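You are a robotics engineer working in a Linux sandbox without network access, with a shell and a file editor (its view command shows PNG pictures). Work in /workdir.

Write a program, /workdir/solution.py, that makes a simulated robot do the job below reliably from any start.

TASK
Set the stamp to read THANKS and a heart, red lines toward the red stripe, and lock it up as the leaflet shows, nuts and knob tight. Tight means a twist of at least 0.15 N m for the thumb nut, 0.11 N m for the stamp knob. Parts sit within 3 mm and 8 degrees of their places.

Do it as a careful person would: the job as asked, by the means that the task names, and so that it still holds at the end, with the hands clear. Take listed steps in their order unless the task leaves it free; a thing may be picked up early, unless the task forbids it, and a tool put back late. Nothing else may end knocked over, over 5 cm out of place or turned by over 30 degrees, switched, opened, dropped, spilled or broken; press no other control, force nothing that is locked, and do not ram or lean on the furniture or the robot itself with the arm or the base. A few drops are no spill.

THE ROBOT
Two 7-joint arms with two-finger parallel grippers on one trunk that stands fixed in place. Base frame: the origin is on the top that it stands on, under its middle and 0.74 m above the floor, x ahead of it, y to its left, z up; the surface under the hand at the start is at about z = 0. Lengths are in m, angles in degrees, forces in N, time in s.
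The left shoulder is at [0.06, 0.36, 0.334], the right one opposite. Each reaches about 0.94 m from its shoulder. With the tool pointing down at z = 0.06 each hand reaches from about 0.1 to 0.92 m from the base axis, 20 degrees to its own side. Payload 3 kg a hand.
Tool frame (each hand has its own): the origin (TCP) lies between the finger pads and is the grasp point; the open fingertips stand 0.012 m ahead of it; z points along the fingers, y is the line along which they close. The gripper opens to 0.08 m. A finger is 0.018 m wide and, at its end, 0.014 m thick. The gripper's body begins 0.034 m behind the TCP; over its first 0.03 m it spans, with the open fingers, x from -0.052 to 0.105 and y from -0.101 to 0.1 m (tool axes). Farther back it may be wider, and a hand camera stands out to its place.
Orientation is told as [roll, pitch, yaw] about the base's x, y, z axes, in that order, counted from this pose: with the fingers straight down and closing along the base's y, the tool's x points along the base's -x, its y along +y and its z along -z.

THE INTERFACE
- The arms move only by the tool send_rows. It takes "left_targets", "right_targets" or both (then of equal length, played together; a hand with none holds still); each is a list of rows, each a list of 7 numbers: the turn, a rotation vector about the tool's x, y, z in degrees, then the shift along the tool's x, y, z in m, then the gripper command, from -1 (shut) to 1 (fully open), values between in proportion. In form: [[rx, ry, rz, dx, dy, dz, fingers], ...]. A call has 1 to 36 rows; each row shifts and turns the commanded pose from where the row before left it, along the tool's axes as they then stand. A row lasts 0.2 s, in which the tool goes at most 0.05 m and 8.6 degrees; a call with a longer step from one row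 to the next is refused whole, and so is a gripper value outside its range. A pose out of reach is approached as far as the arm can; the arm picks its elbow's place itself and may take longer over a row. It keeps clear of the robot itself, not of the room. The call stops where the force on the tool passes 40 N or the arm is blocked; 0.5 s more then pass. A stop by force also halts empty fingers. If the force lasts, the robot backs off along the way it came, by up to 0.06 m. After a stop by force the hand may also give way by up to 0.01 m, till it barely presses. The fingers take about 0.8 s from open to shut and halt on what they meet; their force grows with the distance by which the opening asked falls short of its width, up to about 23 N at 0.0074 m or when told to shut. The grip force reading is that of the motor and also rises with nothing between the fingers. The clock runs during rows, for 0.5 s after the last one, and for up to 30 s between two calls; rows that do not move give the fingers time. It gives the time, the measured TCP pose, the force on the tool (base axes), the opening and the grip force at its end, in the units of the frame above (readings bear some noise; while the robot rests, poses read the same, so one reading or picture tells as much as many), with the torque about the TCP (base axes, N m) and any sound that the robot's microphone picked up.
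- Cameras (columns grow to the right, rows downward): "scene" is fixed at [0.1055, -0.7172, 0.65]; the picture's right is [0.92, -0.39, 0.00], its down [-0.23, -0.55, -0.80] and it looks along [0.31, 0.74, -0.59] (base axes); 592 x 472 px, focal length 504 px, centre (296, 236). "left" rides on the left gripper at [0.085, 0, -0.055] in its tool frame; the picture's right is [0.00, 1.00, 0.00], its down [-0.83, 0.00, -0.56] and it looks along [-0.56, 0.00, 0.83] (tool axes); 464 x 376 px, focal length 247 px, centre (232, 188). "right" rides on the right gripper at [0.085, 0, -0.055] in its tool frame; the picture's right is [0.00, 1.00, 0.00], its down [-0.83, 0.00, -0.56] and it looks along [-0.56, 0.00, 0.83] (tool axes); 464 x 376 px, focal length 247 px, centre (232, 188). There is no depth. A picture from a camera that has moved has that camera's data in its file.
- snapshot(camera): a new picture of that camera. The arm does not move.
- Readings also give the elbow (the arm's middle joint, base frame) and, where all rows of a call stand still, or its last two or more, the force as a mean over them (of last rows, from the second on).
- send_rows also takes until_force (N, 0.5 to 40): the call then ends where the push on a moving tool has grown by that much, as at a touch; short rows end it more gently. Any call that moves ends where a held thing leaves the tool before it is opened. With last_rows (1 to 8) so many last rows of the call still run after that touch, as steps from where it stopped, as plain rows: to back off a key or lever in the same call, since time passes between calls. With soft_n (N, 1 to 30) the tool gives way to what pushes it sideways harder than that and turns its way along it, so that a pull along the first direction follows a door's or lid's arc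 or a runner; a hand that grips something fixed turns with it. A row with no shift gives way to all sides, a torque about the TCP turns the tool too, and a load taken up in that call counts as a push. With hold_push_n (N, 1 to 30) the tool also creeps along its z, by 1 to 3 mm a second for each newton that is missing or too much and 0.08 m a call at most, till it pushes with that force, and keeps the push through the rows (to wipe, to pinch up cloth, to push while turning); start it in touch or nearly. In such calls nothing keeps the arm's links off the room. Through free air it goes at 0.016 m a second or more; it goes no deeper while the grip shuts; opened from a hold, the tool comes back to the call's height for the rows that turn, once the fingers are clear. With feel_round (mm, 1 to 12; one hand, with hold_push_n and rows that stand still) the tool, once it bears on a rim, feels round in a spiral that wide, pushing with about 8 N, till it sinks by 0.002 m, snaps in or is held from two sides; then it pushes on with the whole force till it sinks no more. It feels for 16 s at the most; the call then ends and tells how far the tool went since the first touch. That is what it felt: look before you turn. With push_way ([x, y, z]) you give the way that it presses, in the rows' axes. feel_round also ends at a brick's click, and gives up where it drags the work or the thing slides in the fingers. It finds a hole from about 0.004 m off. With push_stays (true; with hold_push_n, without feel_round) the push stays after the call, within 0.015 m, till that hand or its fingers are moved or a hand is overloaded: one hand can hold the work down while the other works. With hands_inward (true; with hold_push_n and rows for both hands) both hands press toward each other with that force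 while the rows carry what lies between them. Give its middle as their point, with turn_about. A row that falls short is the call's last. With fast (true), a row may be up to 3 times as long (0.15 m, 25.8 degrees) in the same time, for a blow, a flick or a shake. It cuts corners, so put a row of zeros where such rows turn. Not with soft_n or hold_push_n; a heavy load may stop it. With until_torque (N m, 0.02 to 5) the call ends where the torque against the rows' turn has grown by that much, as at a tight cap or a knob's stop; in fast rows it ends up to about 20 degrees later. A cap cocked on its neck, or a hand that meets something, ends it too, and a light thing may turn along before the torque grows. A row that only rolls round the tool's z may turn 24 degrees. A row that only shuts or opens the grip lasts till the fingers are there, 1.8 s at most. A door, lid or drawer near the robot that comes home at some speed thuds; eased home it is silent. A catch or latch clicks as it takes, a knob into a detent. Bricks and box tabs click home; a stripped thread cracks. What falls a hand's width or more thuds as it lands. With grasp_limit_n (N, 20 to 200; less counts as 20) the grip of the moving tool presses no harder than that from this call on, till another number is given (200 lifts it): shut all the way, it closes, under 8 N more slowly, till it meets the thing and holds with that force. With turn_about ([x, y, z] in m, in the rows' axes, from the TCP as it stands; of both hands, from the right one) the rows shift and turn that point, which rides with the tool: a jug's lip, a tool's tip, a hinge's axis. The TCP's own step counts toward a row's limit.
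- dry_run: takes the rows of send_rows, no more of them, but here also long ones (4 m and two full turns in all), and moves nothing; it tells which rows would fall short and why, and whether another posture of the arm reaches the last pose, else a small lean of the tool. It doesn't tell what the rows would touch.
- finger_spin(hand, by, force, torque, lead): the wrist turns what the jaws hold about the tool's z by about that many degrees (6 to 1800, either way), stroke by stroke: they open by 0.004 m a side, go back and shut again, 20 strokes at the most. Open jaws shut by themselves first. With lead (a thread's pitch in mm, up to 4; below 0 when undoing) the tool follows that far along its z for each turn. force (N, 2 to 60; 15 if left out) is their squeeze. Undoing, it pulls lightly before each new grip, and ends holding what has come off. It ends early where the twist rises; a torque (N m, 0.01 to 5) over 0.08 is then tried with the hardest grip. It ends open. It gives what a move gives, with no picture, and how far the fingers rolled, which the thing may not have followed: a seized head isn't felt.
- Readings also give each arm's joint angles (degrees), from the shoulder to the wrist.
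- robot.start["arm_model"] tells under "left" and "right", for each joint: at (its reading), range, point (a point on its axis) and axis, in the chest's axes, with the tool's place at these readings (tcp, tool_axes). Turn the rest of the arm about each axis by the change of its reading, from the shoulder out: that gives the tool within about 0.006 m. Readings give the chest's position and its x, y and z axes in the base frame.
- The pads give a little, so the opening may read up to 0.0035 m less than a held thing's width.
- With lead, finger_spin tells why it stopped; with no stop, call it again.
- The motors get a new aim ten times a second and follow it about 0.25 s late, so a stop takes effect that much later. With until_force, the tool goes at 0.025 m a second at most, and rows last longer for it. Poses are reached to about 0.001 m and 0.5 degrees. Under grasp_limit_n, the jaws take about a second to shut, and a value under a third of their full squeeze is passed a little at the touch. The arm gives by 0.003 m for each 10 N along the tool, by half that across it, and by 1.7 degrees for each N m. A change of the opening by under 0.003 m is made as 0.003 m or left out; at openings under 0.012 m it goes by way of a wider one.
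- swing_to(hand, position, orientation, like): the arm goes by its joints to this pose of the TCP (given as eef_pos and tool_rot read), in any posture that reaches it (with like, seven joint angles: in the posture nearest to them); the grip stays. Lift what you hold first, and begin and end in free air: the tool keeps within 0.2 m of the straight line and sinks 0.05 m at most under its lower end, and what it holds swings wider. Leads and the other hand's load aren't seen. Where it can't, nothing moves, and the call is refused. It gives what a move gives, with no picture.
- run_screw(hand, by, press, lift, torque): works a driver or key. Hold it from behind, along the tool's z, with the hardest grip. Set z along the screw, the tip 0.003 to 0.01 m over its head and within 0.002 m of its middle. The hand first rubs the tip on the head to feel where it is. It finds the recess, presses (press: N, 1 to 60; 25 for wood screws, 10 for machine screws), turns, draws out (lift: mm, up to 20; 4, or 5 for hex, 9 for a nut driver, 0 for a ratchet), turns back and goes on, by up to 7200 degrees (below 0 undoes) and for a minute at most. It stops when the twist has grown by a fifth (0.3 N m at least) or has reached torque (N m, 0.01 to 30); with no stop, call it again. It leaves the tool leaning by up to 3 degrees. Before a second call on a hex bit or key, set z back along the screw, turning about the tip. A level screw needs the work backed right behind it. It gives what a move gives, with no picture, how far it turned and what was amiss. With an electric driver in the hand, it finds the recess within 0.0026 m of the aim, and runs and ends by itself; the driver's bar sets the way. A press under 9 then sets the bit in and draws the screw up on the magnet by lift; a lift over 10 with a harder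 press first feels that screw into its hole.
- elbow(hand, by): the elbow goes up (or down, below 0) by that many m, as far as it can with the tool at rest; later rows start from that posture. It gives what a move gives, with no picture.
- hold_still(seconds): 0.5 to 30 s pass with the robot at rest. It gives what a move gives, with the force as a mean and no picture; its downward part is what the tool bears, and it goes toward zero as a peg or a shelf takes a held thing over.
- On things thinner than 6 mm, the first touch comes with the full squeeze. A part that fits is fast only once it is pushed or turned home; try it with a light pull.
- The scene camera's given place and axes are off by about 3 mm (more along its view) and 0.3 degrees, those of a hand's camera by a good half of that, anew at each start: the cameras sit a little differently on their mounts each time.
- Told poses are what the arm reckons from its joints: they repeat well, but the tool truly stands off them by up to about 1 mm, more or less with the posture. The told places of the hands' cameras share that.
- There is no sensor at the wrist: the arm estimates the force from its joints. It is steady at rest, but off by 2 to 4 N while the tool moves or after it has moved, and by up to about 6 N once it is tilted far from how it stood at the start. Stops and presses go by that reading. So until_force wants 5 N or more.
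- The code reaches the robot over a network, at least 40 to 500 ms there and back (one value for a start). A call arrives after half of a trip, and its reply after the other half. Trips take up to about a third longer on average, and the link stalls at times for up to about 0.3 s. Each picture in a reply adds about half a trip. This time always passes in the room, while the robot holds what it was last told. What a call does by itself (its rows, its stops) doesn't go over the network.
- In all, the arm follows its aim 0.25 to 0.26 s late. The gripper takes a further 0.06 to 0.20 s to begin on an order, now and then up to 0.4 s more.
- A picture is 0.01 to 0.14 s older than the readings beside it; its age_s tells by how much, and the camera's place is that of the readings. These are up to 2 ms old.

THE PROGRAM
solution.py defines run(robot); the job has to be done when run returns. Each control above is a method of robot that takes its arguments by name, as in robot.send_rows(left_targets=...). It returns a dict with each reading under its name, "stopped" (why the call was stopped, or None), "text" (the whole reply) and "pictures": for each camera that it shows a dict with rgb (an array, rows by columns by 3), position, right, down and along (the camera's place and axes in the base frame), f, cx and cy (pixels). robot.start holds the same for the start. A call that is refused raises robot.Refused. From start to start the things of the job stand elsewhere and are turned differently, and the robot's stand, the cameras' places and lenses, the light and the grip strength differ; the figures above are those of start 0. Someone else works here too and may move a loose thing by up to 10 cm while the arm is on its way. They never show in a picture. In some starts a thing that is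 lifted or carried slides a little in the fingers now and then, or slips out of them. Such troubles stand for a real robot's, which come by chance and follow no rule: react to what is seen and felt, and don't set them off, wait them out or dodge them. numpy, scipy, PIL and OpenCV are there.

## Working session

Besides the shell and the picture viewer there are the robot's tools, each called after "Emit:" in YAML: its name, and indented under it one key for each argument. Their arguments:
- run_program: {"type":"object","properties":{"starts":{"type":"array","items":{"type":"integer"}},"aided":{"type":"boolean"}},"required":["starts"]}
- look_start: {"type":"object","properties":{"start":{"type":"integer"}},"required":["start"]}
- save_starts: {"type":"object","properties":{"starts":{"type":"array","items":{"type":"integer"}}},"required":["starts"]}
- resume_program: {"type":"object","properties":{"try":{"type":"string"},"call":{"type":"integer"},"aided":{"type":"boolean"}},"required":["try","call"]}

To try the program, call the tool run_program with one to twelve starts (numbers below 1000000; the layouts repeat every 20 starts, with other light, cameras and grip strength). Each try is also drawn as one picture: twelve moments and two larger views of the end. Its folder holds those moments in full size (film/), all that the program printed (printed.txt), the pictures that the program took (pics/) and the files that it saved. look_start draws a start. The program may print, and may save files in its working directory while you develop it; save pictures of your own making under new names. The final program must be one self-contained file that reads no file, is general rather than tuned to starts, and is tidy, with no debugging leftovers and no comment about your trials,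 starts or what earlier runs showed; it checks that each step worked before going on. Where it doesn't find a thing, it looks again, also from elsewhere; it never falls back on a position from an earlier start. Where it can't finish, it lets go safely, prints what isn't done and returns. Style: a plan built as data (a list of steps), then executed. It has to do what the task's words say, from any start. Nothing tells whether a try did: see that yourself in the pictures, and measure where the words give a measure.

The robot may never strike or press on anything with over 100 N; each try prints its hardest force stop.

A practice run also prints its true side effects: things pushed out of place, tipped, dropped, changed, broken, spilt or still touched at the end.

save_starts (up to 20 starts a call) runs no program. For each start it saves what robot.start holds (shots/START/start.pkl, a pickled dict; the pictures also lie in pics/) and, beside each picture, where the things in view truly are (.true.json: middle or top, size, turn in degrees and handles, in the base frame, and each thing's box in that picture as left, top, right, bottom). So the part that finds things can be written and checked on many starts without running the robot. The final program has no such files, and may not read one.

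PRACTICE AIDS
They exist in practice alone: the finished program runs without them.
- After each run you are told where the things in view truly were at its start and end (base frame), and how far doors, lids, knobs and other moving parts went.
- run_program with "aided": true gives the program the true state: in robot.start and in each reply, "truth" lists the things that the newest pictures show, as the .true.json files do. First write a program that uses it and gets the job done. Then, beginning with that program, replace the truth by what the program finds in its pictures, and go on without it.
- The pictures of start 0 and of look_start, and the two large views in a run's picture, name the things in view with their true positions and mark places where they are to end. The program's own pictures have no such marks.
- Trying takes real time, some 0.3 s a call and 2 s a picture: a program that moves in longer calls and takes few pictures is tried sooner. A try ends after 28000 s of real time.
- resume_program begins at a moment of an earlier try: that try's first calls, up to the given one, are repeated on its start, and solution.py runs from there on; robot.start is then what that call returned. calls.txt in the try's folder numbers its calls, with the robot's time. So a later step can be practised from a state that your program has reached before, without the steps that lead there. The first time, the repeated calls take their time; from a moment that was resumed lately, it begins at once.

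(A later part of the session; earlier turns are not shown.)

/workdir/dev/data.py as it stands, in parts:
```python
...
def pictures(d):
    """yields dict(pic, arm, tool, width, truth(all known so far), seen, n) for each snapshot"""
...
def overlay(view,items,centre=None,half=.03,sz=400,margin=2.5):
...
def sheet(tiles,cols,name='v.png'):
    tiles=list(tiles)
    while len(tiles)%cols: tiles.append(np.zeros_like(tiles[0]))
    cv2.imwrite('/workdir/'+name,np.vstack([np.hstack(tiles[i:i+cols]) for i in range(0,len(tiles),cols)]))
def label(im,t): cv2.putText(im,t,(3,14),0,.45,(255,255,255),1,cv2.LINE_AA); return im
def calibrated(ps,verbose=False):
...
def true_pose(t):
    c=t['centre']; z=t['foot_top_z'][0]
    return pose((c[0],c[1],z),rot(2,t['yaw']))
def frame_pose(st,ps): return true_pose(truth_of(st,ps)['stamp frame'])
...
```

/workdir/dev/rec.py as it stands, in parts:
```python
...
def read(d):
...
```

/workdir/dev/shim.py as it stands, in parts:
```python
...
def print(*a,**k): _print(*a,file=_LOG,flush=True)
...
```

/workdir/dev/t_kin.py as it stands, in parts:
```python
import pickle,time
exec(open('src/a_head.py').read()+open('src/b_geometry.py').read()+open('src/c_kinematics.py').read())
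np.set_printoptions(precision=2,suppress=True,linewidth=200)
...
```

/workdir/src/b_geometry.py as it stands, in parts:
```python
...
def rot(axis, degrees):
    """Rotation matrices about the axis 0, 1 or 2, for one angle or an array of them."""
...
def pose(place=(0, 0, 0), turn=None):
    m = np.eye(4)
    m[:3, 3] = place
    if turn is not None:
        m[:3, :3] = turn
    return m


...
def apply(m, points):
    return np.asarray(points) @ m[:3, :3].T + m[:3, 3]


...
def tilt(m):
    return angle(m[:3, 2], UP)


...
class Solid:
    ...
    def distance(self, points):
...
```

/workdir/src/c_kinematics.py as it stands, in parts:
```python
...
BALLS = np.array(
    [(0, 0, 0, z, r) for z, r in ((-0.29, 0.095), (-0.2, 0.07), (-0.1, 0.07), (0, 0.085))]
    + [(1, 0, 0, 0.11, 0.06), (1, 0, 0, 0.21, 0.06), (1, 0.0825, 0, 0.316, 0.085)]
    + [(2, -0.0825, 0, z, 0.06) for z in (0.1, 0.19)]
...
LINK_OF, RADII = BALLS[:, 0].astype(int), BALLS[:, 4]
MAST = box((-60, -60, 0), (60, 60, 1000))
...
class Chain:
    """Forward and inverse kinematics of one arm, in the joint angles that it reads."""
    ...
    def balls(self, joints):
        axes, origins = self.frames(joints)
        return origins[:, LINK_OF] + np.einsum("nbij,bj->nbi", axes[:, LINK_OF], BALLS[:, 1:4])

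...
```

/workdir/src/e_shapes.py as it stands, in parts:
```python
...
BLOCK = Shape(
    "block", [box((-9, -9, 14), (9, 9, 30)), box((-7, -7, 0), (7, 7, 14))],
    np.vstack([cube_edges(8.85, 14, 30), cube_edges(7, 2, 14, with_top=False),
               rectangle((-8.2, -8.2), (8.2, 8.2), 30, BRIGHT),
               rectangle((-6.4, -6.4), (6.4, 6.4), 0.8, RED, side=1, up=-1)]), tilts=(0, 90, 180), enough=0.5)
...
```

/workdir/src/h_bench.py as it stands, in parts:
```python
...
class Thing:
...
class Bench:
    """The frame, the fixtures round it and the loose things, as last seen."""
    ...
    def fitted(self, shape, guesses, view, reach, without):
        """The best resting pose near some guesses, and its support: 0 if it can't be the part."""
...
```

```bash
cd /workdir; grep -v '^  #' runs/017_start16/log.txt | cut -c1-260 | head -120
```

```text
< look cpu3.1 n7 
< look cpu1.1 n7 
< look cpu1.2 n10 
< look cpu3.3 n11 
< look cpu2.9 n11 
< look cpu2.8 n11 
< look cpu2.9 n11 
< look cpu4.0 n13 
< look cpu2.3 n13 
< look cpu2.1 n13 
< look cpu2.4 n13 
< survey cpu28.9 nut@[0.515,-0.28,0.013]t0 nut@[0.353,-0.078,0.013]t0 H@[0.248,0.222,0.021]t0 T@[0.395,0.171,0.021]t0 E@[0.459,0.192,0.021]t0 N@[0.316,0.177,0.021]t0 A@[0.33,0.119,0.021]t0 S@[0.269,0.33,0.021]t0 R@[0.319,0.317,0.021]t0 K@[0.227,0.28,0.021]t0 h
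> do set the T block
< look cpu1.7 n13 
< find cpu1.8 T@[0.394,0.171,0.021]t0| letter t block err(tool) [0.5 1.1 0.2] tilt 0.0/0 yaw -9.4/-9.0
> take block set the T block
< choose_grip cpu0.4 right cost0.9 open0.032 z0.0350 lean0
< look cpu1.4 n13 
  hold support 0.65 moved [-2.4 -0.1  0.7] 1.3deg
< look cpu1.4 n12 hold [-3.1 -0.1 29.4] ax[-1.3  0.1] | letter t block err(tool) [ 0.  -0.3  0.5] tilt 1.3/1 yaw -9.0/-9.0
> seat set the T block 
  hold support 0.55 moved [ 0.1 -0.   0.2] 0.8deg
< look cpu0.4 n12 hold [-3.  -0.1 29.6] ax[-2.1  0. ] | letter t block err(tool) [-0.3  0.1  0.9] tilt 0.7/1 yaw -90.2/-90.0
< refit_frame cpu0.0 [0.4049 0.0093 0.006 ] -90.06
  hold support 0.56 moved [ 0.2  0.1 -0.1] 0.1deg
< look cpu0.2 n12 hold [-2.8 -0.1 29.6] ax[-2.1  0.2] | letter t block err(tool) [-0.5 -0.3  0.7] tilt 0.2/2 yaw -90.2/-90.0
< refit_frame cpu0.0 [0.4049 0.0093 0.006 ] -90.06
> confirm set the T block
done: set the T block
> do set the H block
< look cpu1.9 n13 
< find cpu2.0 H@[0.248,0.222,0.021]t0| letter h block err(tool) [-0.1  0.4 -0. ] tilt 0.0/0 yaw -45.0/-45.0
> take block set the H block
< choose_grip cpu0.4 right cost0.8 open0.032 z0.0350 lean0
< look cpu1.1 n13 
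  hold support 0.59 moved [-0.7 -0.2  0.3] 1.0deg
< look cpu1.2 n13 hold [-1.3 -0.2 30.1] ax[-0.9 -0.1] | letter h block err(tool) [ 0.5 -0.9 -0.1] tilt 1.0/2 yaw -45.3/-46.0
> seat set the H block 
  hold support 0.55 moved [0.1 0.  0.2] 1.4deg
< look cpu0.7 n13 hold [-1.2 -0.1 30.3] ax[-2.3  0.1] | letter h block err(tool) [-0.2 -0.5  1.1] tilt 1.6/1 yaw -89.8/-90.0
< refit_frame cpu0.0 [0.4043 0.009  0.006 ] -89.95
  hold support 0.63 moved [ 0.  -0.   0.1] 0.4deg
< look cpu0.3 n13 hold [-1.2 -0.1 30.3] ax[-2.7  0.3] | letter h block err(tool) [ 0.1 -0.5  0.9] tilt 0.6/3 yaw -89.8/-90.0
< refit_frame cpu0.0 [0.4046 0.009  0.006 ] -90.00
> confirm set the H block
done: set the H block
> do set the A block
< look cpu0.5 n13 
< find cpu0.6 A@[0.33,0.118,0.021]t0| letter a block err(tool) [-0.2  0.2 -0.1] tilt 0.0/0 yaw 110.6/111.0
> take block set the A block
< choose_grip cpu0.4 right cost0.7 open0.032 z0.0350 lean0
< look cpu1.4 n13 
  hold support 0.48 moved [-1.  -0.2  0.6] 1.6deg
< look cpu1.7 n12 hold [-1.2 -0.2 30.4] ax[-1.6  0.1] | letter a block err(tool) [-0.2 -0.3  0.1] tilt 1.6/2 yaw 110.7/111.0
> seat set the A block 
  hold support 0.54 moved [ 0.1 -0.2  0.1] 0.3deg
< look cpu1.1 n12 hold [-1.1 -0.4 30.5] ax[-1.9  0.2] | letter a block err(tool) [-0.2  0.2  0.1] tilt 0.2/3 yaw -90.1/-90.0
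< refit_frame cpu0.0 [0.4031 0.0116 0.006 ] -90.06
  hold support 0.60 moved [-0.2 -0.1  0.1] 0.4deg
< look cpu0.4 n12 hold [-1.3 -0.5 30.6] ax[-2.1  0.5] | letter a block err(tool) [-0.6  0.1  1.3] tilt 0.3/3 yaw -90.0/-90.0
< refit_frame cpu0.0 [0.4031 0.0112 0.006 ] -90.06
> confirm set the A block
done: set the A block
> do set the N block
< look cpu1.0 n12 
< look cpu1.4 n13 
< look cpu0.9 n13 
< find cpu3.6 N@[0.316,0.176,0.021]t0| letter n block err(tool) [-0.  0. -0.] tilt 0.0/0 yaw 146.5/147.0
> take block set the N block
< choose_grip cpu0.4 right cost0.6 open0.032 z0.0350 lean0
< look cpu0.7 n13 
  hold support 0.58 moved [-0.6 -0.   0.1] 2.5deg
< look cpu0.6 n13 hold [-0.7 -0.  29.4] ax[-2.6 -0.1] | letter n block err(tool) [-0.3  0.6  0.9] tilt 2.6/0 yaw 147.4/148.0
> seat set the N block 
  hold support 0.56 moved [-0.  -0.1  0.1] 0.2deg
< look cpu0.2 n13 hold [-0.8 -0.1 29.5] ax[-2.7 -0. ] | letter n block err(tool) [-0.2  0.   0.3] tilt 0.3/2 yaw -90.3/-90.0
< refit_frame cpu0.0 [0.4046 0.0087 0.006 ] -90.20
  hold support 0.55 moved [-0.1  0.   0.1] 0.2deg
< look cpu0.3 n13 hold [-0.9 -0.  29.6] ax[-2.9  0.1] | letter n block err(tool) [-0.7  0.1  1.3] tilt 0.1/3 yaw -90.3/-90.0
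< refit_frame cpu0.0 [0.4048 0.0085 0.006 ] -90.24
> confirm set the N block
done: set the N block
> do set the K block
< look cpu1.9 n13 
< find cpu2.0 K@[0.227,0.28,0.021]t0| letter k block err(tool) [0.1 0.8 0. ] tilt 0.0/0 yaw -120.0/-120.0
> take block set the K block
< choose_grip cpu2.1 right cost0.9 open0.032 z0.0350 lean0
set the K block: the right arm finds no clear way
> recover
< look cpu1.5 n13 
< find cpu1.6 K@[0.227,0.279,0.021]t0| letter k block err(tool) [-0.4  0.3 -0.2] tilt 0.0/0 yaw -120.1/-120.0
> take block set the K block
< choose_grip cpu2.1 right cost0.9 open0.032 z0.0350 lean0
set the K block: the right arm finds no clear way
> recover
< look cpu1.5 n13 
< find cpu1.6 K@[0.227,0.28,0.021]t0| letter k block err(tool) [-0.2  0.5 -0.1] tilt 0.0/0 yaw -119.9/-120.0
> take block set the K block
< choose_grip cpu2.0 right cost0.9 open0.032 z0.0350 lean0
set the K block: the right arm finds no clear way
> recover
< look cpu1.6 n13 
< find cpu1.7 K@[0.227,0.279,0.021]t0| letter k block err(tool) [-0.3  0.5 -0.1] tilt 0.0/0 yaw -120.1/-120.0
> take block set the K block
< choose_grip cpu2.0 right cost0.9 open0.032 z0.0350 lean0
set the K block: the right arm finds no clear way
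> recover
< look cpu1.5 n13 
< find cpu1.5 K@[0.227,0.279,0.021]t0| letter k block err(tool) [-0.4  0.4 -0.2] tilt 0.0/0 yaw -120.0/-120.0
> take block set the K block
< choose_grip cpu2.0 right cost0.9 open0.032 z0.0350 lean0
set the K block: the right arm finds no clear way
> recover
< look cpu1.6 n13 
< find cpu1.6 K@[0.227,0.279,0.021]t0| letter k block err(tool) [-0.1  0.3 -0.1] tilt 0.0/0 yaw -120.0/-120.0
> take block set the K block
< choose_grip cpu2.1 right cost0.9 open0.032 z0.0350 lean0
set the K block: the right arm finds no clear way
> recover
< look cpu1.7 n13 
```

```bash
cd /workdir && grep -v '^  #' runs/017_start0/log.txt | grep -v '^< look' | cut -c1-220 | head -60
```

```text
< survey cpu26.4 nut@[0.502,-0.269,0.012]t0 nut@[0.354,-0.09,0.012]t0 E@[0.459,0.191,0.021]t0 H@[0.394,0.267,0.021]t0 heart@[0.293,0.149,0.021]t0 T@[0.492,0.211,0.021]t0 S@[0.288,0.031,0.021]t0 plate@[0.423,-0.222,0.021]
> do set the T block
< find cpu1.5 T@[0.492,0.211,0.021]t0| letter t block err(tool) [-0.9  0.1 -0.2] tilt 0.0/0 yaw 7.2/7.0
> take block set the T block
< choose_grip cpu0.3 left cost0.3 open0.032 z0.0350 lean0
  hold support 0.60 moved [0.4 0.1 0.1] 2.1deg
> seat set the T block 
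  hold support 0.67 moved [ 0.1  0.  -0. ] 0.3deg
< refit_frame cpu0.0 [0.403  0.0098 0.006 ] -89.91
  hold support 0.68 moved [ 0.  -0.  -0.1] 0.3deg
< refit_frame cpu0.0 [0.4028 0.0096 0.006 ] -89.95
> confirm set the T block
done: set the T block
> do set the H block
< find cpu2.9 H@[0.394,0.267,0.021]t0| letter h block err(tool) [-0.6  0.3 -0.3] tilt 0.0/0 yaw 133.7/133.0
> take block set the H block
< choose_grip cpu0.4 right cost2.3 open0.032 z0.0350 lean0
  hold support 0.63 moved [-3.7  0.   3.7] 0.9deg
> seat set the H block 
  hold support 0.63 moved [0.8 0.1 4. ] 10.6deg
< refit_frame cpu0.0 [0.4014 0.0097 0.006 ] -89.97
  hold support 0.62 moved [ 0.4 -0.  -0.1] 0.4deg
< refit_frame cpu0.0 [0.4017 0.0094 0.006 ] -89.95
> confirm set the H block
done: set the H block
> do set the A block
< find cpu2.4 A@[0.244,0.279,0.021]t0| letter a block err(tool) [-0.2 -0.8 -0.1] tilt 0.0/0 yaw -72.6/-72.0
> take block set the A block
< choose_grip cpu0.3 right cost0.7 open0.032 z0.0350 lean0
set the A block: the right arm finds no clear way
> recover
< find cpu1.4 A@[0.244,0.28,0.021]t0| letter a block err(tool) [-0.1 -0.3 -0. ] tilt 0.0/0 yaw -72.6/-72.0
> take block set the A block
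< choose_grip cpu0.3 right cost0.7 open0.032 z0.0350 lean0
set the A block: the right arm finds no clear way
> recover
< find cpu1.4 A@[0.244,0.28,0.021]t0| letter a block err(tool) [ 0.2 -0.3  0.1] tilt 0.0/0 yaw -72.6/-72.0
> take block set the A block
< choose_grip cpu0.3 right cost0.7 open0.032 z0.0350 lean0
set the A block: the right arm finds no clear way
> recover
< find cpu1.3 A@[0.244,0.28,0.021]t0| letter a block err(tool) [ 0.2 -0.3  0.1] tilt 0.0/0 yaw -72.2/-72.0
> take block set the A block
< choose_grip cpu0.3 right cost0.7 open0.032 z0.0350 lean0
set the A block: the right arm finds no clear way
> recover
< find cpu1.6 A@[0.244,0.28,0.021]t0| letter a block err(tool) [ 0.2 -0.4  0.1] tilt 0.0/0 yaw -72.7/-72.0
> take block set the A block
< choose_grip cpu0.3 right cost0.7 open0.032 z0.0350 lean0
set the A block: the right arm finds no clear way
> recover
< find cpu1.3 A@[0.244,0.28,0.021]t0| letter a block err(tool) [ 0.2 -0.4  0.1] tilt 0.0/0 yaw -72.8/-72.0
> take block set the A block
< choose_grip cpu0.3 right cost0.7 open0.032 z0.0350 lean0
set the A block: the right arm finds no clear way
> recover
< find cpu1.5 A@[0.244,0.28,0.021]t0| letter a block err(tool) [ 0.1 -0.3  0. ] tilt 0.0/0 yaw -72.5/-72.0
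> take block set the A block
< choose_grip cpu0.3 right cost0.7 open0.032 z0.0350 lean0
set the A block: the right arm finds no clear way
```

```bash
cd /workdir && awk '/> do set the A block/{f=1} f' runs/017_start0/log.txt | cut -c1-330 | head -24; echo ...; awk '/> do set the H block/{f=1} f' runs/017_start0/log.txt | cut -c1-260 | head -52
```

```text
> do set the A block
  #83 swing_to r t159 [0.3431,0.1522,0.0897] [15.4,2.9,30.9] F[0.0,-0.8,0.2] w0.0801 J[40,28,19,122,14,27,14] dJ1  
  #84 swing_to r t162 [0.2834,0.258,0.0947] [0.0,23.8,-30.0] F[-1.5,-1.0,1.0] w0.0801 J[46,39,22,104,16,39,81] dJ1  
  #85 snapshot right
< look cpu2.3 n12 
< find cpu2.4 A@[0.244,0.279,0.021]t0| letter a block err(tool) [-0.2 -0.8 -0.1] tilt 0.0/0 yaw -72.6/-72.0
> take block set the A block
< choose_grip cpu0.3 right cost0.7 open0.032 z0.0350 lean0
  #86 swing_to right REFUSED it found no way there; nothing moved [0.244 0.279 0.085] [ 61.  40.  14. 100. -14.  42. -25.]
  #87 swing_to r t167 [0.2642,0.269,0.1052] [11.2,4.6,39.9] F[-1.3,-1.1,-0.9] w0.0801 J[53,38,19,103,1,40,27] dJ0  
  #88 swing_to right REFUSED it found no way there; nothing moved [0.244 0.279 0.085] [ 61.  40.  14. 100. -14.  42. -25.]
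  #89 swing_to r t168 [0.2588,0.2711,0.1143] [9.1,1.1,56.6] F[-0.1,-0.4,-1.1] w0.0801 J[54,37,18,102,-3,42,14] dJ1  
  #90 swing_to right REFUSED it found no way there; nothing moved [0.254 0.274 0.11 ] [ 57.  37.  17. 102.  -6.  42.   1.]
  #91 swing_to r t169 [0.2588,0.2709,0.1453] [9.1,0.8,56.4] F[-0.3,0.6,-0.8] w0.0801 J[54,33,19,103,-2,44,15] dJ0  
  #92 swing_to right REFUSED it found no way there; nothing moved [0.244 0.279 0.115] [ 60.  37.  15. 100. -13.  44. -25.]
  #93 swing_to r t170 [0.2577,0.2711,0.1758] [9.3,0.4,56.4] F[-0.6,-0.8,-1.7] w0.0801 J[53,30,20,103,-1,46,15] dJ0  
  #94 swing_to right REFUSED it found no way there; nothing moved [0.251 0.275 0.145] [ 57.  33.  18. 102.  -7.  45.  -5.]
set the A block: the right arm finds no clear way
> recover
  #95 send_rows r t171 [0.2577,0.2712,0.1757] [9.3,0.4,56.4] F[-0.7,-0.7,-1.8] w0.0801 J[53,30,20,103,-1,46,15]  
  #96 send_rows r t172 [0.2577,0.2712,0.1758] [9.3,0.4,56.4] F[-0.6,-0.8,-1.8] w0.0801 J[53,30,20,103,-1,46,15]  
  #97 swing_to r t174 [0.2884,0.28,0.0949] [0.0,24.2,0.0] F[-2.2,-0.8,0.7] w0.0801 J[51,47,18,86,10,60,59] dJ0  
  #98 snapshot right
< look cpu1.3 n12 
...
> do set the H block
  #55 swing_to l t104 [0.4415,0.2656,0.0962] [0.1,23.9,0.4] F[0.8,0.6,-1.7] w0.0801 J[16,12,-3,141,7,51,7] dJ3  
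  #56 snapshot left
< look cpu2.8 n13 
< find cpu2.9 H@[0.394,0.267,0.021]t0| letter h block err(tool) [-0.6  0.3 -0.3] tilt 0.0/0 yaw 133.7/133.0
> take block set the H block
< choose_grip cpu0.4 right cost2.3 open0.032 z0.0350 lean0
  #57 swing_to l t110 [0.3973,0.5963,0.3609] [-0.1,0.1,0.1] F[0.3,0.3,-0.2] w0.0801 J[-34,-25,-1,140,-1,65,-34] dJ1  
  #58 swing_to r t112 [0.3971,-0.1639,0.2222] [-1.7,2.8,-5.2] F[0.3,-1.3,-0.7] w0.0801 J[28,-16,2,153,1,46,34] dJ1  
  #59 swing_to r t115 [0.3936,0.267,0.0848] [-0.1,-0.2,-46.2] F[-0.2,0.0,0.8] w0.0801 J[69,47,-9,87,9,48,104] dJ1  
  #60 snapshot right
< look cpu1.6 n13 
  #61 send_rows r t119 [0.3924,0.2664,0.0848] [0.0,-0.2,-46.2] F[0.6,-0.6,-0.2] w0.0322 J[69,46,-9,87,9,47,104]  
  #62 send_rows r t120 [0.3925,0.2665,0.0701] [0.0,-0.2,-46.2] F[-0.5,-0.9,1.4] w0.0322 J[69,48,-9,86,9,46,103]  
  #63 send_rows r t123 [0.3923,0.2664,0.0347] [0.0,-0.2,-46.2] F[-0.7,-0.8,1.2] w0.0322 J[69,52,-8,85,9,44,103] {'until_force': 8} 
  #64 send_rows r t124 [0.3923,0.2664,0.0346] [0.0,-0.2,-46.2] F[-0.5,-1.1,1.4] w0.0175 J[69,52,-8,85,9,44,103]  
  #65 send_rows r t127 [0.3929,0.2665,0.0857] [0.0,-0.2,-46.2] F[0.4,-0.6,-1.8] w0.0175 J[69,46,-9,87,8,47,104]  
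  #66 snapshot right
  hold support 0.63 moved [-3.7  0.   3.7] 0.9deg
< look cpu0.8 n12 hold [-3.7  0.  32.3] ax[-1.1 -0. ] | letter h block err(tool) [-4.4 -0.4  3.6] tilt 0.9/0 yaw 133.8/134.0
> seat set the H block 
  #67 swing_to r t130 [0.3943,0.212,0.1007] [-0.1,0.1,-11.4] F[-0.7,1.0,-1.6] w0.0175 J[64,37,-4,101,4,42,69] dJ2  
  #68 swing_to r t131 [0.3974,0.1568,0.1019] [0.3,-0.1,22.9] F[0.1,0.8,-1.3] w0.0175 J[60,30,-4,112,4,37,32] dJ0  
  #69 swing_to r t133 [0.4003,0.1016,0.1024] [0.5,-0.4,56.6] F[-1.7,1.7,-0.7] w0.0175 J[53,25,1,123,0,32,-3] dJ2  
  #70 swing_to r t135 [0.4027,0.0474,0.0884] [0.0,-1.0,89.7] F[-0.5,2.3,-0.2] w0.0175 J[49,22,1,131,1,26,-41] dJ0  
  #71 send_rows r t136 [0.4027,0.0475,0.0884] [0.0,-1.0,90.2] F[-0.7,2.3,-0.3] w0.0175 J[49,22,1,131,1,26,-41]  
  #72 snapshot right
  hold support 0.63 moved [0.8 0.1 4. ] 10.6deg
< look cpu1.5 n12 hold [-2.9  0.1 36.3] ax[-11.7   0.1] | letter h block err(tool) [-5.7  0.4  8.2] tilt 10.7/1 yaw -89.8/-89.0
< refit_frame cpu0.0 [0.4014 0.0097 0.006 ] -89.97
  #73 send_rows r t138 [0.4017,0.0416,0.0908] [-0.1,-11.9,89.9] F[-0.8,0.9,0.4] w0.0175 J[37,20,12,137,15,14,-56]  
  #74 send_rows r t140 [0.4014,0.0416,0.0666] [-0.1,-11.8,89.9] F[0.8,-0.5,2.3] w0.0175 J[37,24,12,136,15,12,-56]  
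  #75 snapshot right
  hold support 0.62 moved [ 0.4 -0.  -0.1] 0.4deg
< look cpu0.5 n12 hold [-2.5  0.1 36.1] ax[-12.2   0.2] | letter h block err(tool) [-5.1 -0.3  7.5] tilt 0.5/12 yaw -90.1/-90.0
< refit_frame cpu0.0 [0.4017 0.0094 0.006 ] -89.95
  #76 send_rows r t142 [0.4017,0.0415,0.0593] [0.3,-12.0,89.8] F[-0.3,-0.3,0.6] w0.0175 J[36,25,13,136,15,11,-57]  
  #77 send_rows r t146 [0.4019,0.0416,0.0492] [0.3,-12.0,89.9] F[-0.8,-0.9,1.9] w0.0175 J[36,27,13,136,15,10,-57] {'until_force': 6} ["stopped in row 14 (right hand): the force on the tool changed by as much as was asked; the commanded pose now lies on the row
  #78 send_rows r t152 [0.4026,0.0459,0.0397] [0.2,-12.1,89.9] F[0.3,0.1,2.6] w0.0175 J[37,29,13,135,14,9,-56] {'hold_push_n': 6, 'feel_round': 4, 'push_way': [0.20791169081775934, -0.005121545459232046, 0.9781341925285147]} ['the right tool went since the fir
  #79 send_rows r t153 [0.4025,0.0458,0.0396] [0.2,-12.1,89.9] F[0.1,-0.9,2.0] w0.0245 J[37,29,13,135,14,9,-56]  
  #80 send_rows r t155 [0.402,0.0452,0.0834] [0.2,-12.1,89.9] F[0.5,-0.7,-1.8] w0.0245 J[36,22,13,136,14,14,-55]  
  #81 send_rows r t156 [0.4018,0.0455,0.0839] [0.2,-12.1,89.9] F[0.8,-0.7,-1.5] w0.0801 J[36,22,13,136,14,14,-55]  
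> confirm set the H block
  #82 snapshot right
done: set the H block
> do set the A block
  #83 swing_to r t159 [0.3431,0.1522,0.0897] [15.4,2.9,30.9] F[0.0,-0.8,0.2] w0.0801 J[40,28,19,122,14,27,14] dJ1  
  #84 swing_to r t162 [0.2834,0.258,0.0947] [0.0,23.8,-30.0] F[-1.5,-1.0,1.0] w0.0801 J[46,39,22,104,16,39,81] dJ1  
  #85 snapshot right
< look cpu2.3 n12 
< find cpu2.4 A@[0.244,0.279,0.021]t0| letter a block err(tool) [-0.2 -0.8 -0.1] tilt 0.0/0 yaw -72.6/-72.0
> take block set the A block
```

```bash
cd /workdir && cat dev/rec.py; cat > dev/t_hold.py <<'E'
import sys;sys.path.insert(0,'/workdir/dev')
from data import *
# in-hand pictures with the true pose
def held_pictures(d):
    st,ps=pictures(d); calibrated(ps); out=[]
    for P in ps:
        if .01<P['width']<.04:
            t=min(P['seen'],key=lambda t:np.linalg.norm(P['tool'][:3,3]-t['centre']),default=None)
            if t and np.linalg.norm(P['tool'][:3,3]-t['centre'])<.03: P['t']=t; out.append(P)
    return out
if __name__=='__main__':
    tiles=[]
    for d in sys.argv[1:]:
        for P in held_pictures(d):
            t=P['t']; v=P['view']
            at=pose(t['centre'],rot(2,t['yaw']))@pose(-BLOCK.middle)
            tiles.append(label(overlay(v,[(BLOCK,at)],t['centre'],.026,300),f"{d[-2:]} #{P['n']} {t['name']} {t['tilt']}"))
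    print(P['t'])
    sheet(tiles[:20],5)
E
OMP_NUM_THREADS=1 python3 dev/t_hold.py runs/017_start0 runs/017_start16
```

```text
import pickle,glob,cv2,numpy as np
def read(d):
    f=open(d+'/rec.pkl','rb'); out=[]
    start=pickle.load(f)
    while True:
        try: n,k,r=pickle.load(f)
        except Exception: break
        if isinstance(r,dict) and r.get('pictures'):
            for p in r['pictures'].values(): p['rgb']=cv2.imdecode(p['rgb'],cv2.IMREAD_UNCHANGED)
        out.append((n,k,r))
    return start,out
SRC=''.join(open(f).read() for f in sorted(glob.glob('/workdir/src/*.py')))
class Fake:
    class Refused(Exception): pass
    def __init__(s,start): s.start=start
{'name': 'letter n block', 'centre': [0.405, 0.008, 0.048], 'size': [0.018, 0.018, 0.03], 'yaw': -90.0, 'tilt': 3, 'foot_top_z': [0.032, 0.063]}
```

View /workdir/v.png

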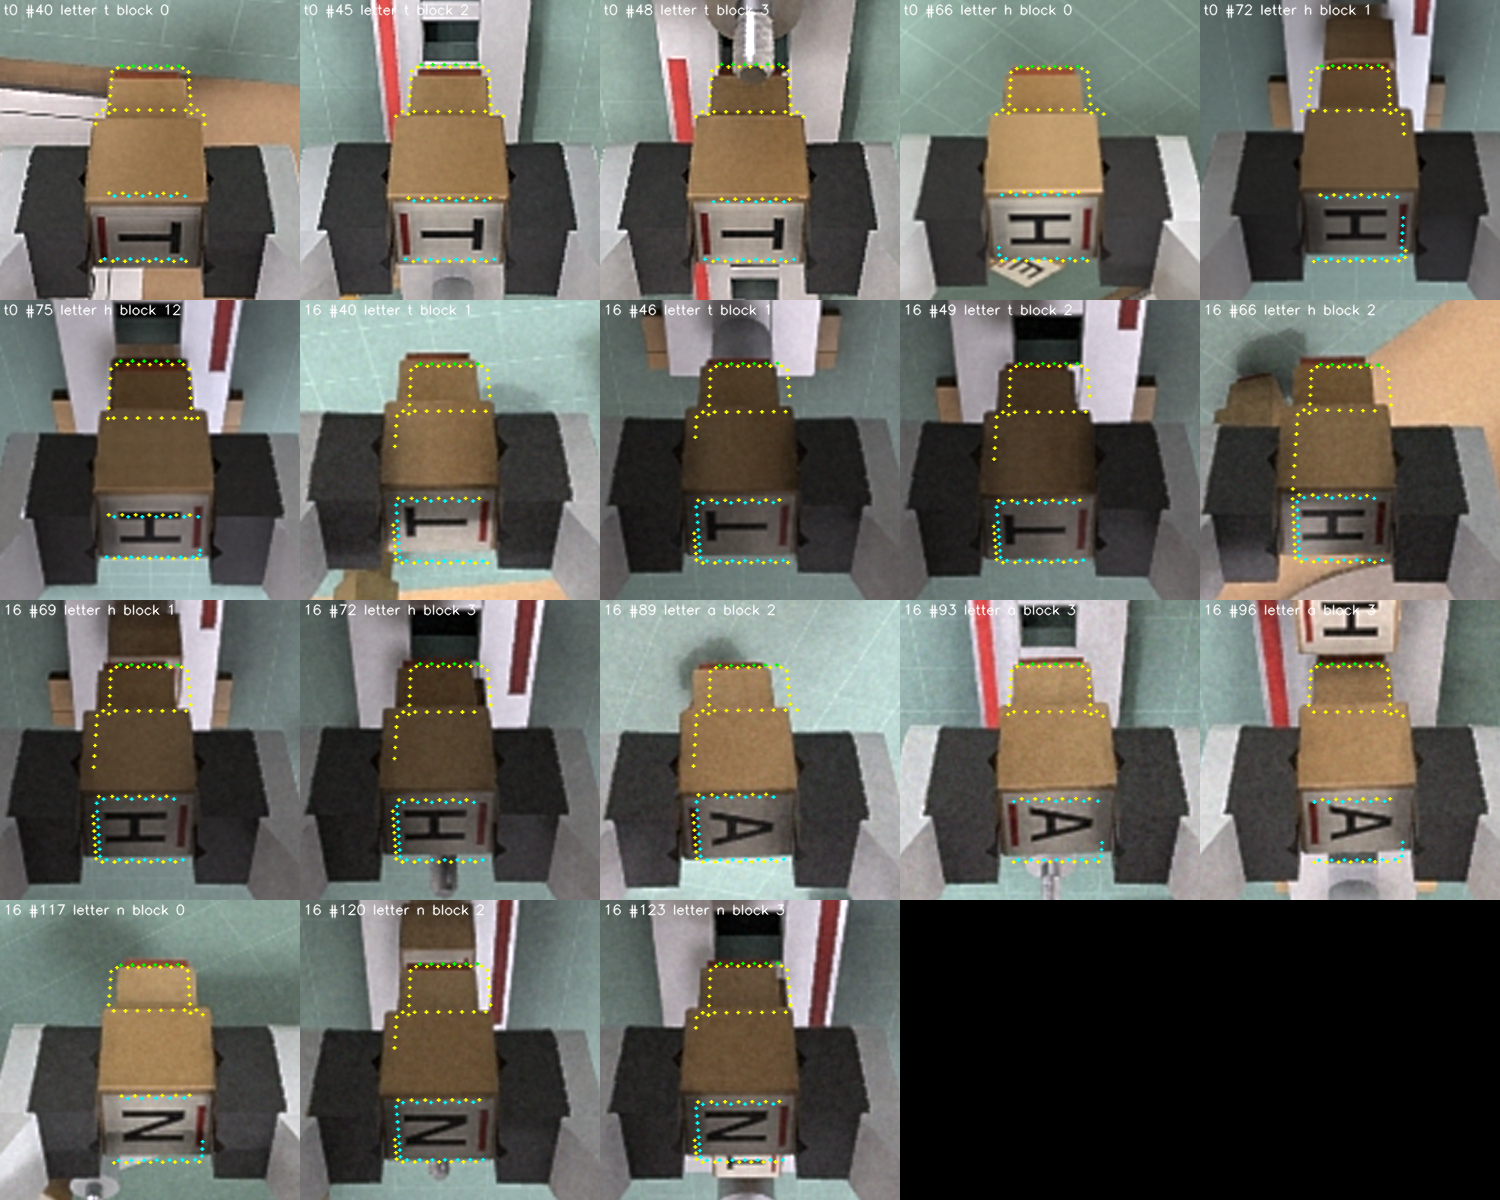

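```bash
cd /workdir && cat > dev/t_refuse.py <<'E'
import sys;sys.path.insert(0,'/workdir/dev')
from data import *
import glob
rows=[]
for d in sorted(glob.glob('runs/0*_start*')):
    if int(d[5:8])<int(sys.argv[1]): continue
    try: st,calls=read(d)
    except Exception: continue
    rd=dict(st); ch={a:Chain(st['arm_model'][a],np.array(st['chest position'])) for a in('left','right')}
    for i,(n,k,r) in enumerate(calls):
        if n=='swing_to' and 'like' in k:
            a=k['hand']; o='left' if a=='right' else 'right'
            q0=np.array(rd[a+'_joint angles']); q1=np.array(k['like'])
            Q=np.linspace(q0,q1,25); B=ch[a].balls(Q); Bo=ch[o].balls(np.array(rd[o+'_joint angles']))
            def apart(m,T,R):
                D=np.linalg.norm(B[:,m,None]-T[:,None],axis=-1)-RADII[m,None]-R
                j=np.unravel_index(D.argmin(),D.shape); return D.min(),(np.flatnonzero(m)[j[1]],j[2])
            own=apart(LINK_OF>2,B[:,LINK_OF<2],RADII[LINK_OF<2]); oth=apart(LINK_OF>0,Bo,RADII)
            mast=(MAST.distance(B.reshape(-1,3)).reshape(B.shape[:2])-RADII)[:,LINK_OF>0].min()
            rows.append((d[5:],i+1,isinstance(r,str),own[0],oth[0],mast,Q[:,3].max(),own[1],oth[1]))
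        if isinstance(r,dict) and 'clock' in r and a if False else isinstance(r,dict): rd.update(r)
ok=[r for r in rows if not r[2]]; bad=[r for r in rows if r[2]]
print(len(ok),len(bad))
f=lambda r:f"{r[0]} #{r[1]} own{r[3]:.3f} oth{r[4]:.3f} mast{r[5]:.3f} j4 {r[6]:.0f} {tuple(map(int,r[7]))} {tuple(map(int,r[8]))}"
print('refused'); 
for r in sorted(bad,key=lambda r:-r[4])[:8]+sorted(bad,key=lambda r:-r[4])[8::8]: print(' ',f(r))
for j,n in((3,'own'),(4,'other'),(5,'mast')):
    print('accepted least',n)
    for r in sorted(ok,key=lambda r:r[j])[:4]: print(' ',f(r))
E
OMP_NUM_THREADS=1 python3 dev/t_refuse.py 15
```

```text
477 125
refused
  017_start0 #183 own0.160 oth0.061 mast0.064 j4 94 (9, 6) (18, 2)
  017_start0 #184 own0.160 oth0.061 mast0.064 j4 94 (9, 6) (18, 2)
  017_start0 #173 own0.160 oth0.061 mast0.064 j4 94 (9, 6) (18, 2)
  017_start0 #174 own0.160 oth0.061 mast0.064 j4 94 (9, 6) (18, 2)
  017_start0 #127 own0.160 oth0.061 mast0.065 j4 94 (9, 6) (18, 2)
  017_start0 #128 own0.160 oth0.061 mast0.065 j4 94 (9, 6) (18, 2)
  017_start0 #192 own0.160 oth0.052 mast0.059 j4 96 (9, 6) (18, 2)
  017_start0 #102 own0.160 oth0.052 mast0.059 j4 96 (9, 6) (18, 2)
  017_start0 #204 own0.160 oth0.052 mast0.058 j4 96 (9, 6) (18, 2)
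  017_start0 #126 own0.160 oth0.050 mast0.060 j4 96 (9, 6) (18, 2)
  017_start16 #148 own0.160 oth0.048 mast0.064 j4 96 (9, 6) (18, 2)
  017_start16 #232 own0.160 oth0.047 mast0.064 j4 96 (9, 6) (18, 2)
  017_start16 #136 own0.160 oth0.045 mast0.064 j4 105 (9, 6) (18, 2)
  017_start0 #162 own0.160 oth0.043 mast0.042 j4 100 (9, 6) (18, 2)
  017_start0 #125 own0.160 oth0.043 mast0.042 j4 100 (9, 6) (18, 1)
  017_start0 #157 own0.160 oth0.043 mast0.041 j4 100 (9, 6) (18, 1)
  017_start16 #224 own0.160 oth0.041 mast0.061 j4 98 (9, 6) (18, 2)
  017_start0 #92 own0.160 oth0.040 mast0.042 j4 103 (9, 6) (18, 2)
  017_start16 #152 own0.160 oth0.040 mast0.060 j4 97 (9, 6) (18, 2)
  017_start16 #150 own0.160 oth0.038 mast0.042 j4 101 (9, 6) (11, 3)
  017_start16 #162 own0.160 oth0.038 mast0.042 j4 101 (9, 6) (11, 3)
  017_start16 #169 own0.160 oth0.037 mast0.040 j4 101 (9, 6) (11, 3)
  015_start9 #38 own0.160 oth-0.004 mast0.142 j4 122 (9, 6) (11, 11)
accepted least own
  016_start37 #44 own0.036 oth0.424 mast0.186 j4 161 (18, 1) (10, 3)
  016_start37 #42 own0.037 oth0.294 mast0.026 j4 161 (18, 1) (10, 3)
  016_start28 #36 own0.048 oth0.346 mast0.125 j4 159 (19, 1) (10, 3)
  016_start28 #38 own0.049 oth0.500 mast0.249 j4 159 (19, 1) (10, 3)
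accepted least other
  015_start9 #36 own0.160 oth-0.001 mast0.143 j4 126 (9, 6) (11, 12)
  015_start9 #34 own0.160 oth0.023 mast0.106 j4 137 (9, 6) (11, 12)
  017_start16 #143 own0.160 oth0.044 mast0.073 j4 105 (9, 6) (18, 2)
  017_start16 #139 own0.160 oth0.044 mast0.072 j4 105 (9, 6) (18, 2)
accepted least mast
  016_start37 #40 own0.049 oth0.253 mast0.001 j4 159 (18, 1) (10, 3)
  016_start37 #39 own0.081 oth0.253 mast0.004 j4 157 (18, 2) (10, 3)
  016_start37 #38 own0.139 oth0.295 mast0.013 j4 157 (9, 3) (11, 6)
  016_start37 #42 own0.037 oth0.294 mast0.026 j4 161 (18, 1) (10, 3)
```

```bash
cd /workdir && awk '/> take block set the T/{f=1} f' runs/017_start16/log.txt | cut -c1-200 | head -14; grep -c REFUSED runs/017_start16/log.txt; tail -3 runs/017_start16/log.txt
```

```text
> take block set the T block
< choose_grip cpu0.4 right cost0.9 open0.032 z0.0350 lean0
  #33 swing_to r t71 [0.3944,0.1707,0.0848] [-0.1,-0.1,170.5] F[1.6,1.5,-1.6] w0.08 J[45,35,13,110,-12,37,-105] dJ0  
  #34 snapshot right
< look cpu1.4 n13 
  #35 send_rows r t75 [0.3971,0.1706,0.0848] [-0.1,-0.1,170.9] F[1.0,1.5,-0.3] w0.0315 J[45,35,13,109,-12,37,-106]  
  #36 send_rows r t76 [0.3968,0.1709,0.0707] [-0.1,-0.1,171.0] F[1.8,3.2,-0.5] w0.0315 J[45,36,13,109,-12,36,-105]  
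  #37 send_rows r t79 [0.3977,0.1707,0.0347] [-0.1,-0.1,170.9] F[2.4,0.3,1.6] w0.0315 J[46,41,12,107,-14,33,-104] {'until_force': 8} 
  #38 send_rows r t80 [0.3978,0.1707,0.0347] [-0.1,-0.1,170.9] F[2.4,0.2,1.7] w0.0175 J[46,41,12,107,-14,33,-104]  
  #39 send_rows r t82 [0.3975,0.1706,0.0859] [-0.1,-0.1,170.9] F[1.5,3.2,-0.8] w0.0175 J[44,35,14,109,-13,38,-105]  
  #40 snapshot right
  hold support 0.65 moved [-2.4 -0.1  0.7] 1.3deg
< look cpu1.4 n12 hold [-3.1 -0.1 29.4] ax[-1.3  0.1] | letter t block err(tool) [ 0.  -0.3  0.5] tilt 1.3/1 yaw -9.0/-9.0
> seat set the T block 
60
  #275 swing_to r t374 [0.329,-0.1588,0.2644] [4.0,10.1,27.2] F[0.8,3.5,1.7] w0.0796 J[17,-28,17,155,14,63,-3] dJ1  
  #276 swing_to r t377 [0.3974,-0.5963,0.3607] [-0.1,-0.1,0.0] F[1.3,2.6,-0.4] w0.0796 J[-34,-25,-1,140,-1,65,-34] dJ2  
real time 430.54775500297546 cpu 101.474261756
```

```bash
cd /workdir && cat > dev/t_refuse2.py <<'E'
import sys;sys.path.insert(0,'/workdir/dev')
from data import *
import glob
X=[];Y=[];N=[];E=[]
for d in sorted(glob.glob('runs/0*_start*')):
    if int(d[5:8])<int(sys.argv[1]): continue
    st,calls=read(d)
    rd=dict(st); ch={a:Chain(st['arm_model'][a],np.array(st['chest position'])) for a in('left','right')}
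    for i,(n,k,r) in enumerate(calls):
        if n=='swing_to' and 'like' in k:
            a=k['hand']; o='left' if a=='right' else 'right'
            q0=np.array(rd[a+'_joint angles']); q1=np.array(k['like'])
            Q=np.linspace(q0,q1,25); B=ch[a].balls(Q); Bo=ch[o].balls(np.array(rd[o+'_joint angles']))
            D=(np.linalg.norm(B[:,:,None]-Bo[:,None],axis=-1)-RADII[:,None]-RADII)
            X.append(D.min(0)); E.append((D[-1],B[-1],q1)); Y.append(isinstance(r,str)); N.append(f'{d[5:]}#{i+1}')
        if isinstance(r,dict): rd.update(r)
X=np.array(X);Y=np.array(Y)
lim=X[~Y].min(0)
expl=(X[Y]<lim).sum(0)
for j in np.argsort(-expl.ravel())[:8]:
    a,b=np.unravel_index(j,expl.shape); print(a,b,expl[a,b],Y.sum(),lim[a,b].round(3),X[Y][:,a,b].max().round(3))
un=[i for i in np.flatnonzero(Y) if not (X[i]<lim).any()]
print('unexplained',len(un),[(N[i],E[i][2].round().tolist()) for i in un[:6]])
E
OMP_NUM_THREADS=1 python3 dev/t_refuse2.py 16; grep -E '#(182|183|184|185|186) ' runs/017_start0/log.txt | cut -c1-200
cat > dev/t_one.py <<'E'
import sys;sys.path.insert(0,'/workdir/dev')
from data import *
d,n,name=sys.argv[1],int(sys.argv[2]),sys.argv[3]
st,ps=pictures(d); calibrated(ps,True); P=[P for P in ps if P['n']==n][0]; v=P['view']
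t=[t for t in P['seen'] if name in t['name']][0]; print(t)
b=Bench(); b.frame=frame_pose(st,ps)
th=Thing(BLOCK,true_pose(t)); b.things=[th]
at,s=b.fitted(BLOCK,[th.at],v,.004,th); print(apply(at,BLOCK.middle),s,tilt(at))
sheet([overlay(v,[(BLOCK,true_pose(t))],t['centre'],.03),overlay(v,[(BLOCK,at)],t['centre'],.03)],2)
E
OMP_NUM_THREADS=1 python3 dev/t_one.py runs/017_start16 34 'letter t'
```

```text
10 3 120 120 0.112 0.112
9 4 118 120 0.199 0.199
10 2 114 120 0.138 0.138
8 5 114 120 0.252 0.252
8 4 113 120 0.238 0.242
9 3 112 120 0.163 0.166
16 1 94 120 0.122 0.132
9 2 92 120 0.207 0.218
unexplained 0 []
  #182 swing_to right REFUSED it found no way there; nothing moved [0.26  0.28  0.114] [56. 40. 17. 96. -3. 49.  7.]
  #183 swing_to right REFUSED it found no way there; nothing moved [0.266 0.28  0.134] [55. 39. 18. 94. -0. 53. 17.]
  #184 swing_to right REFUSED it found no way there; nothing moved [0.266 0.28  0.134] [55. 39. 18. 94. -0. 53. 17.]
  #185 send_rows r t248 [0.2666,0.2799,0.1049] [9.2,7.6,52.6] F[-0.3,-0.5,-1.0] w0.0801 J[55,42,18,94,-1,51,17]  
  #186 send_rows r t248 [0.2666,0.28,0.1049] [9.2,7.6,52.6] F[-0.5,-0.3,-0.7] w0.0801 J[55,42,18,94,-1,51,17]  
start16 right [[-1.6, 1.04, 0.59, 0.83], [-1.59, 1.04, 0.6, 0.91], [-1.55, 1.01, 0.62, 0.91]]
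{'name': 'letter t block', 'centre': [0.394, 0.17, 0.021], 'size': [0.018, 0.018, 0.03], 'yaw': -9.0, 'tilt': 0, 'foot_top_z': [0.006, 0.036]}
[0.3971 0.171  0.021 ] 0.8139466187324513 0.0007026645286464495
```

View /workdir/v.png

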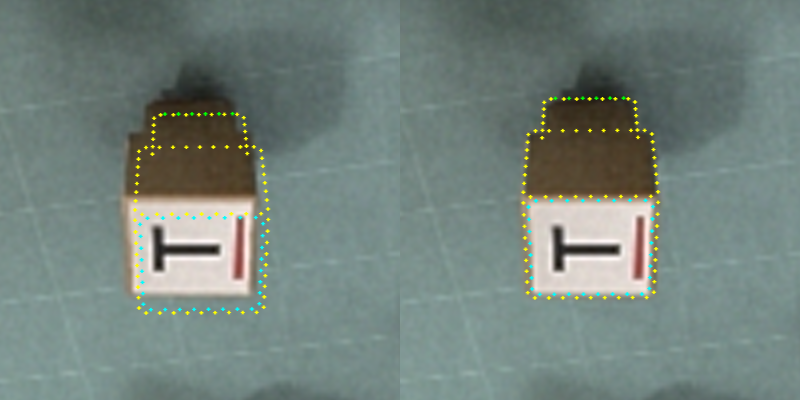

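```bash
cd /workdir && ls runs/017_start0/film | head -20; python3 -c "
import cv2
im=cv2.imread('runs/017_start0/film.png'); print(im.shape); cv2.imwrite('v.png',cv2.resize(im,None,fx=.75,fy=.75,interpolation=cv2.INTER_AREA))"
```

```text
00_0s.png
01_18s.png
02_39s.png
03_60s.png
04_77s.png
05_97s.png
06_119s.png
07_142s.png
08_170s.png
09_211s.png
10_248s.png
11_285s.png
(1000, 1280, 3)
```

View /workdir/v.png

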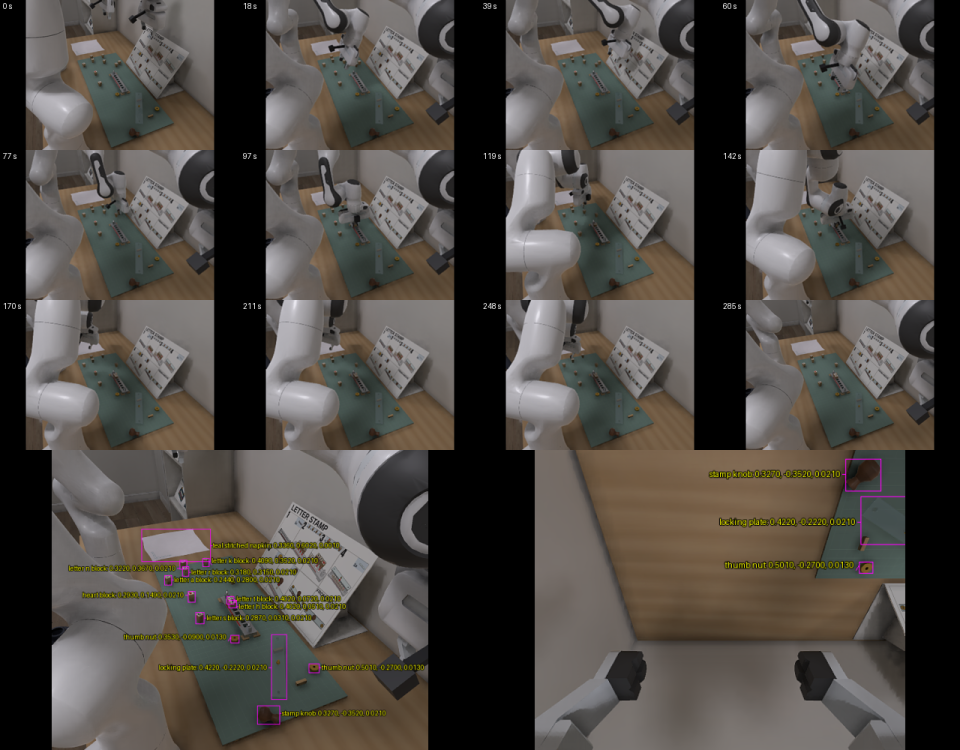

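```bash
cd /workdir && python3 - <<'E'
import re
p='src/c_kinematics.py'; s=open(p).read()
s=s.replace("""    [(0, 0, 0, z, r) for z, r in ((-0.29, 0.095), (-0.2, 0.07), (-0.1, 0.07), (0, 0.085))]
""","""    [(0, 0, 0, z, r) for z, r in ((-0.29, 0.095), (-0.2, 0.07), (-0.1, 0.07))]
    + [(0, 0, y, 0, 0.08) for y in (-0.075, 0, 0.075)]
""")
open(p,'w').write(s)
E
OMP_NUM_THREADS=1 python3 dev/t_refuse2.py 16;OMP_NUM_THREADS=1 python3 dev/t_refuse.py 16 | grep -v '017_start0 #1[0-9][0-9]' | head -32
```

```text
12 4 120 120 0.117 0.117
11 6 118 120 0.199 0.199
10 7 114 120 0.252 0.252
12 3 114 120 0.046 0.048
12 2 114 120 0.138 0.138
10 6 113 120 0.238 0.242
11 4 112 120 0.168 0.171
11 3 112 120 0.095 0.097
unexplained 0 []
462 120
refused
  017_start16 #182 own0.160 oth0.039 mast0.065 j4 96 (11, 8) (12, 3)
  017_start16 #208 own0.160 oth0.039 mast0.065 j4 96 (11, 8) (12, 3)
  017_start16 #254 own0.160 oth0.039 mast0.064 j4 96 (11, 8) (12, 3)
  017_start16 #172 own0.160 oth0.038 mast0.064 j4 96 (11, 8) (12, 3)
  017_start0 #90 own0.160 oth0.035 mast0.056 j4 102 (11, 8) (13, 3)
  017_start16 #188 own0.160 oth0.020 mast0.061 j4 98 (11, 8) (20, 3)
  017_start0 #203 own0.160 oth-0.000 mast0.040 j4 100 (11, 8) (13, 3)
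  017_start16 #186 own0.160 oth-0.015 mast0.042 j4 101 (11, 8) (13, 3)
  017_start16 #234 own0.160 oth-0.015 mast0.042 j4 101 (11, 8) (13, 3)
  017_start16 #253 own0.160 oth-0.016 mast0.040 j4 101 (11, 8) (13, 3)
accepted least own
  016_start37 #44 own0.014 oth0.356 mast0.186 j4 161 (13, 3) (12, 5)
  016_start37 #42 own0.016 oth0.230 mast0.026 j4 161 (13, 3) (12, 5)
  016_start28 #38 own0.030 oth0.431 mast0.249 j4 159 (13, 3) (12, 5)
  016_start28 #36 own0.031 oth0.278 mast0.125 j4 159 (13, 3) (12, 5)
accepted least other
  017_start16 #143 own0.160 oth0.009 mast0.073 j4 105 (11, 8) (20, 3)
  017_start16 #139 own0.160 oth0.010 mast0.072 j4 105 (11, 8) (20, 3)
  017_start0 #97 own0.160 oth0.013 mast0.068 j4 103 (11, 8) (20, 3)
  017_start0 #93 own0.160 oth0.013 mast0.066 j4 103 (11, 8) (20, 3)
accepted least mast
  016_start37 #40 own0.031 oth0.190 mast0.001 j4 159 (13, 3) (12, 5)
  016_start37 #39 own0.046 oth0.190 mast0.004 j4 157 (13, 3) (12, 5)
  016_start37 #38 own0.113 oth0.295 mast0.013 j4 157 (11, 3) (13, 8)
  016_start37 #42 own0.016 oth0.230 mast0.026 j4 161 (13, 3) (12, 5)
```

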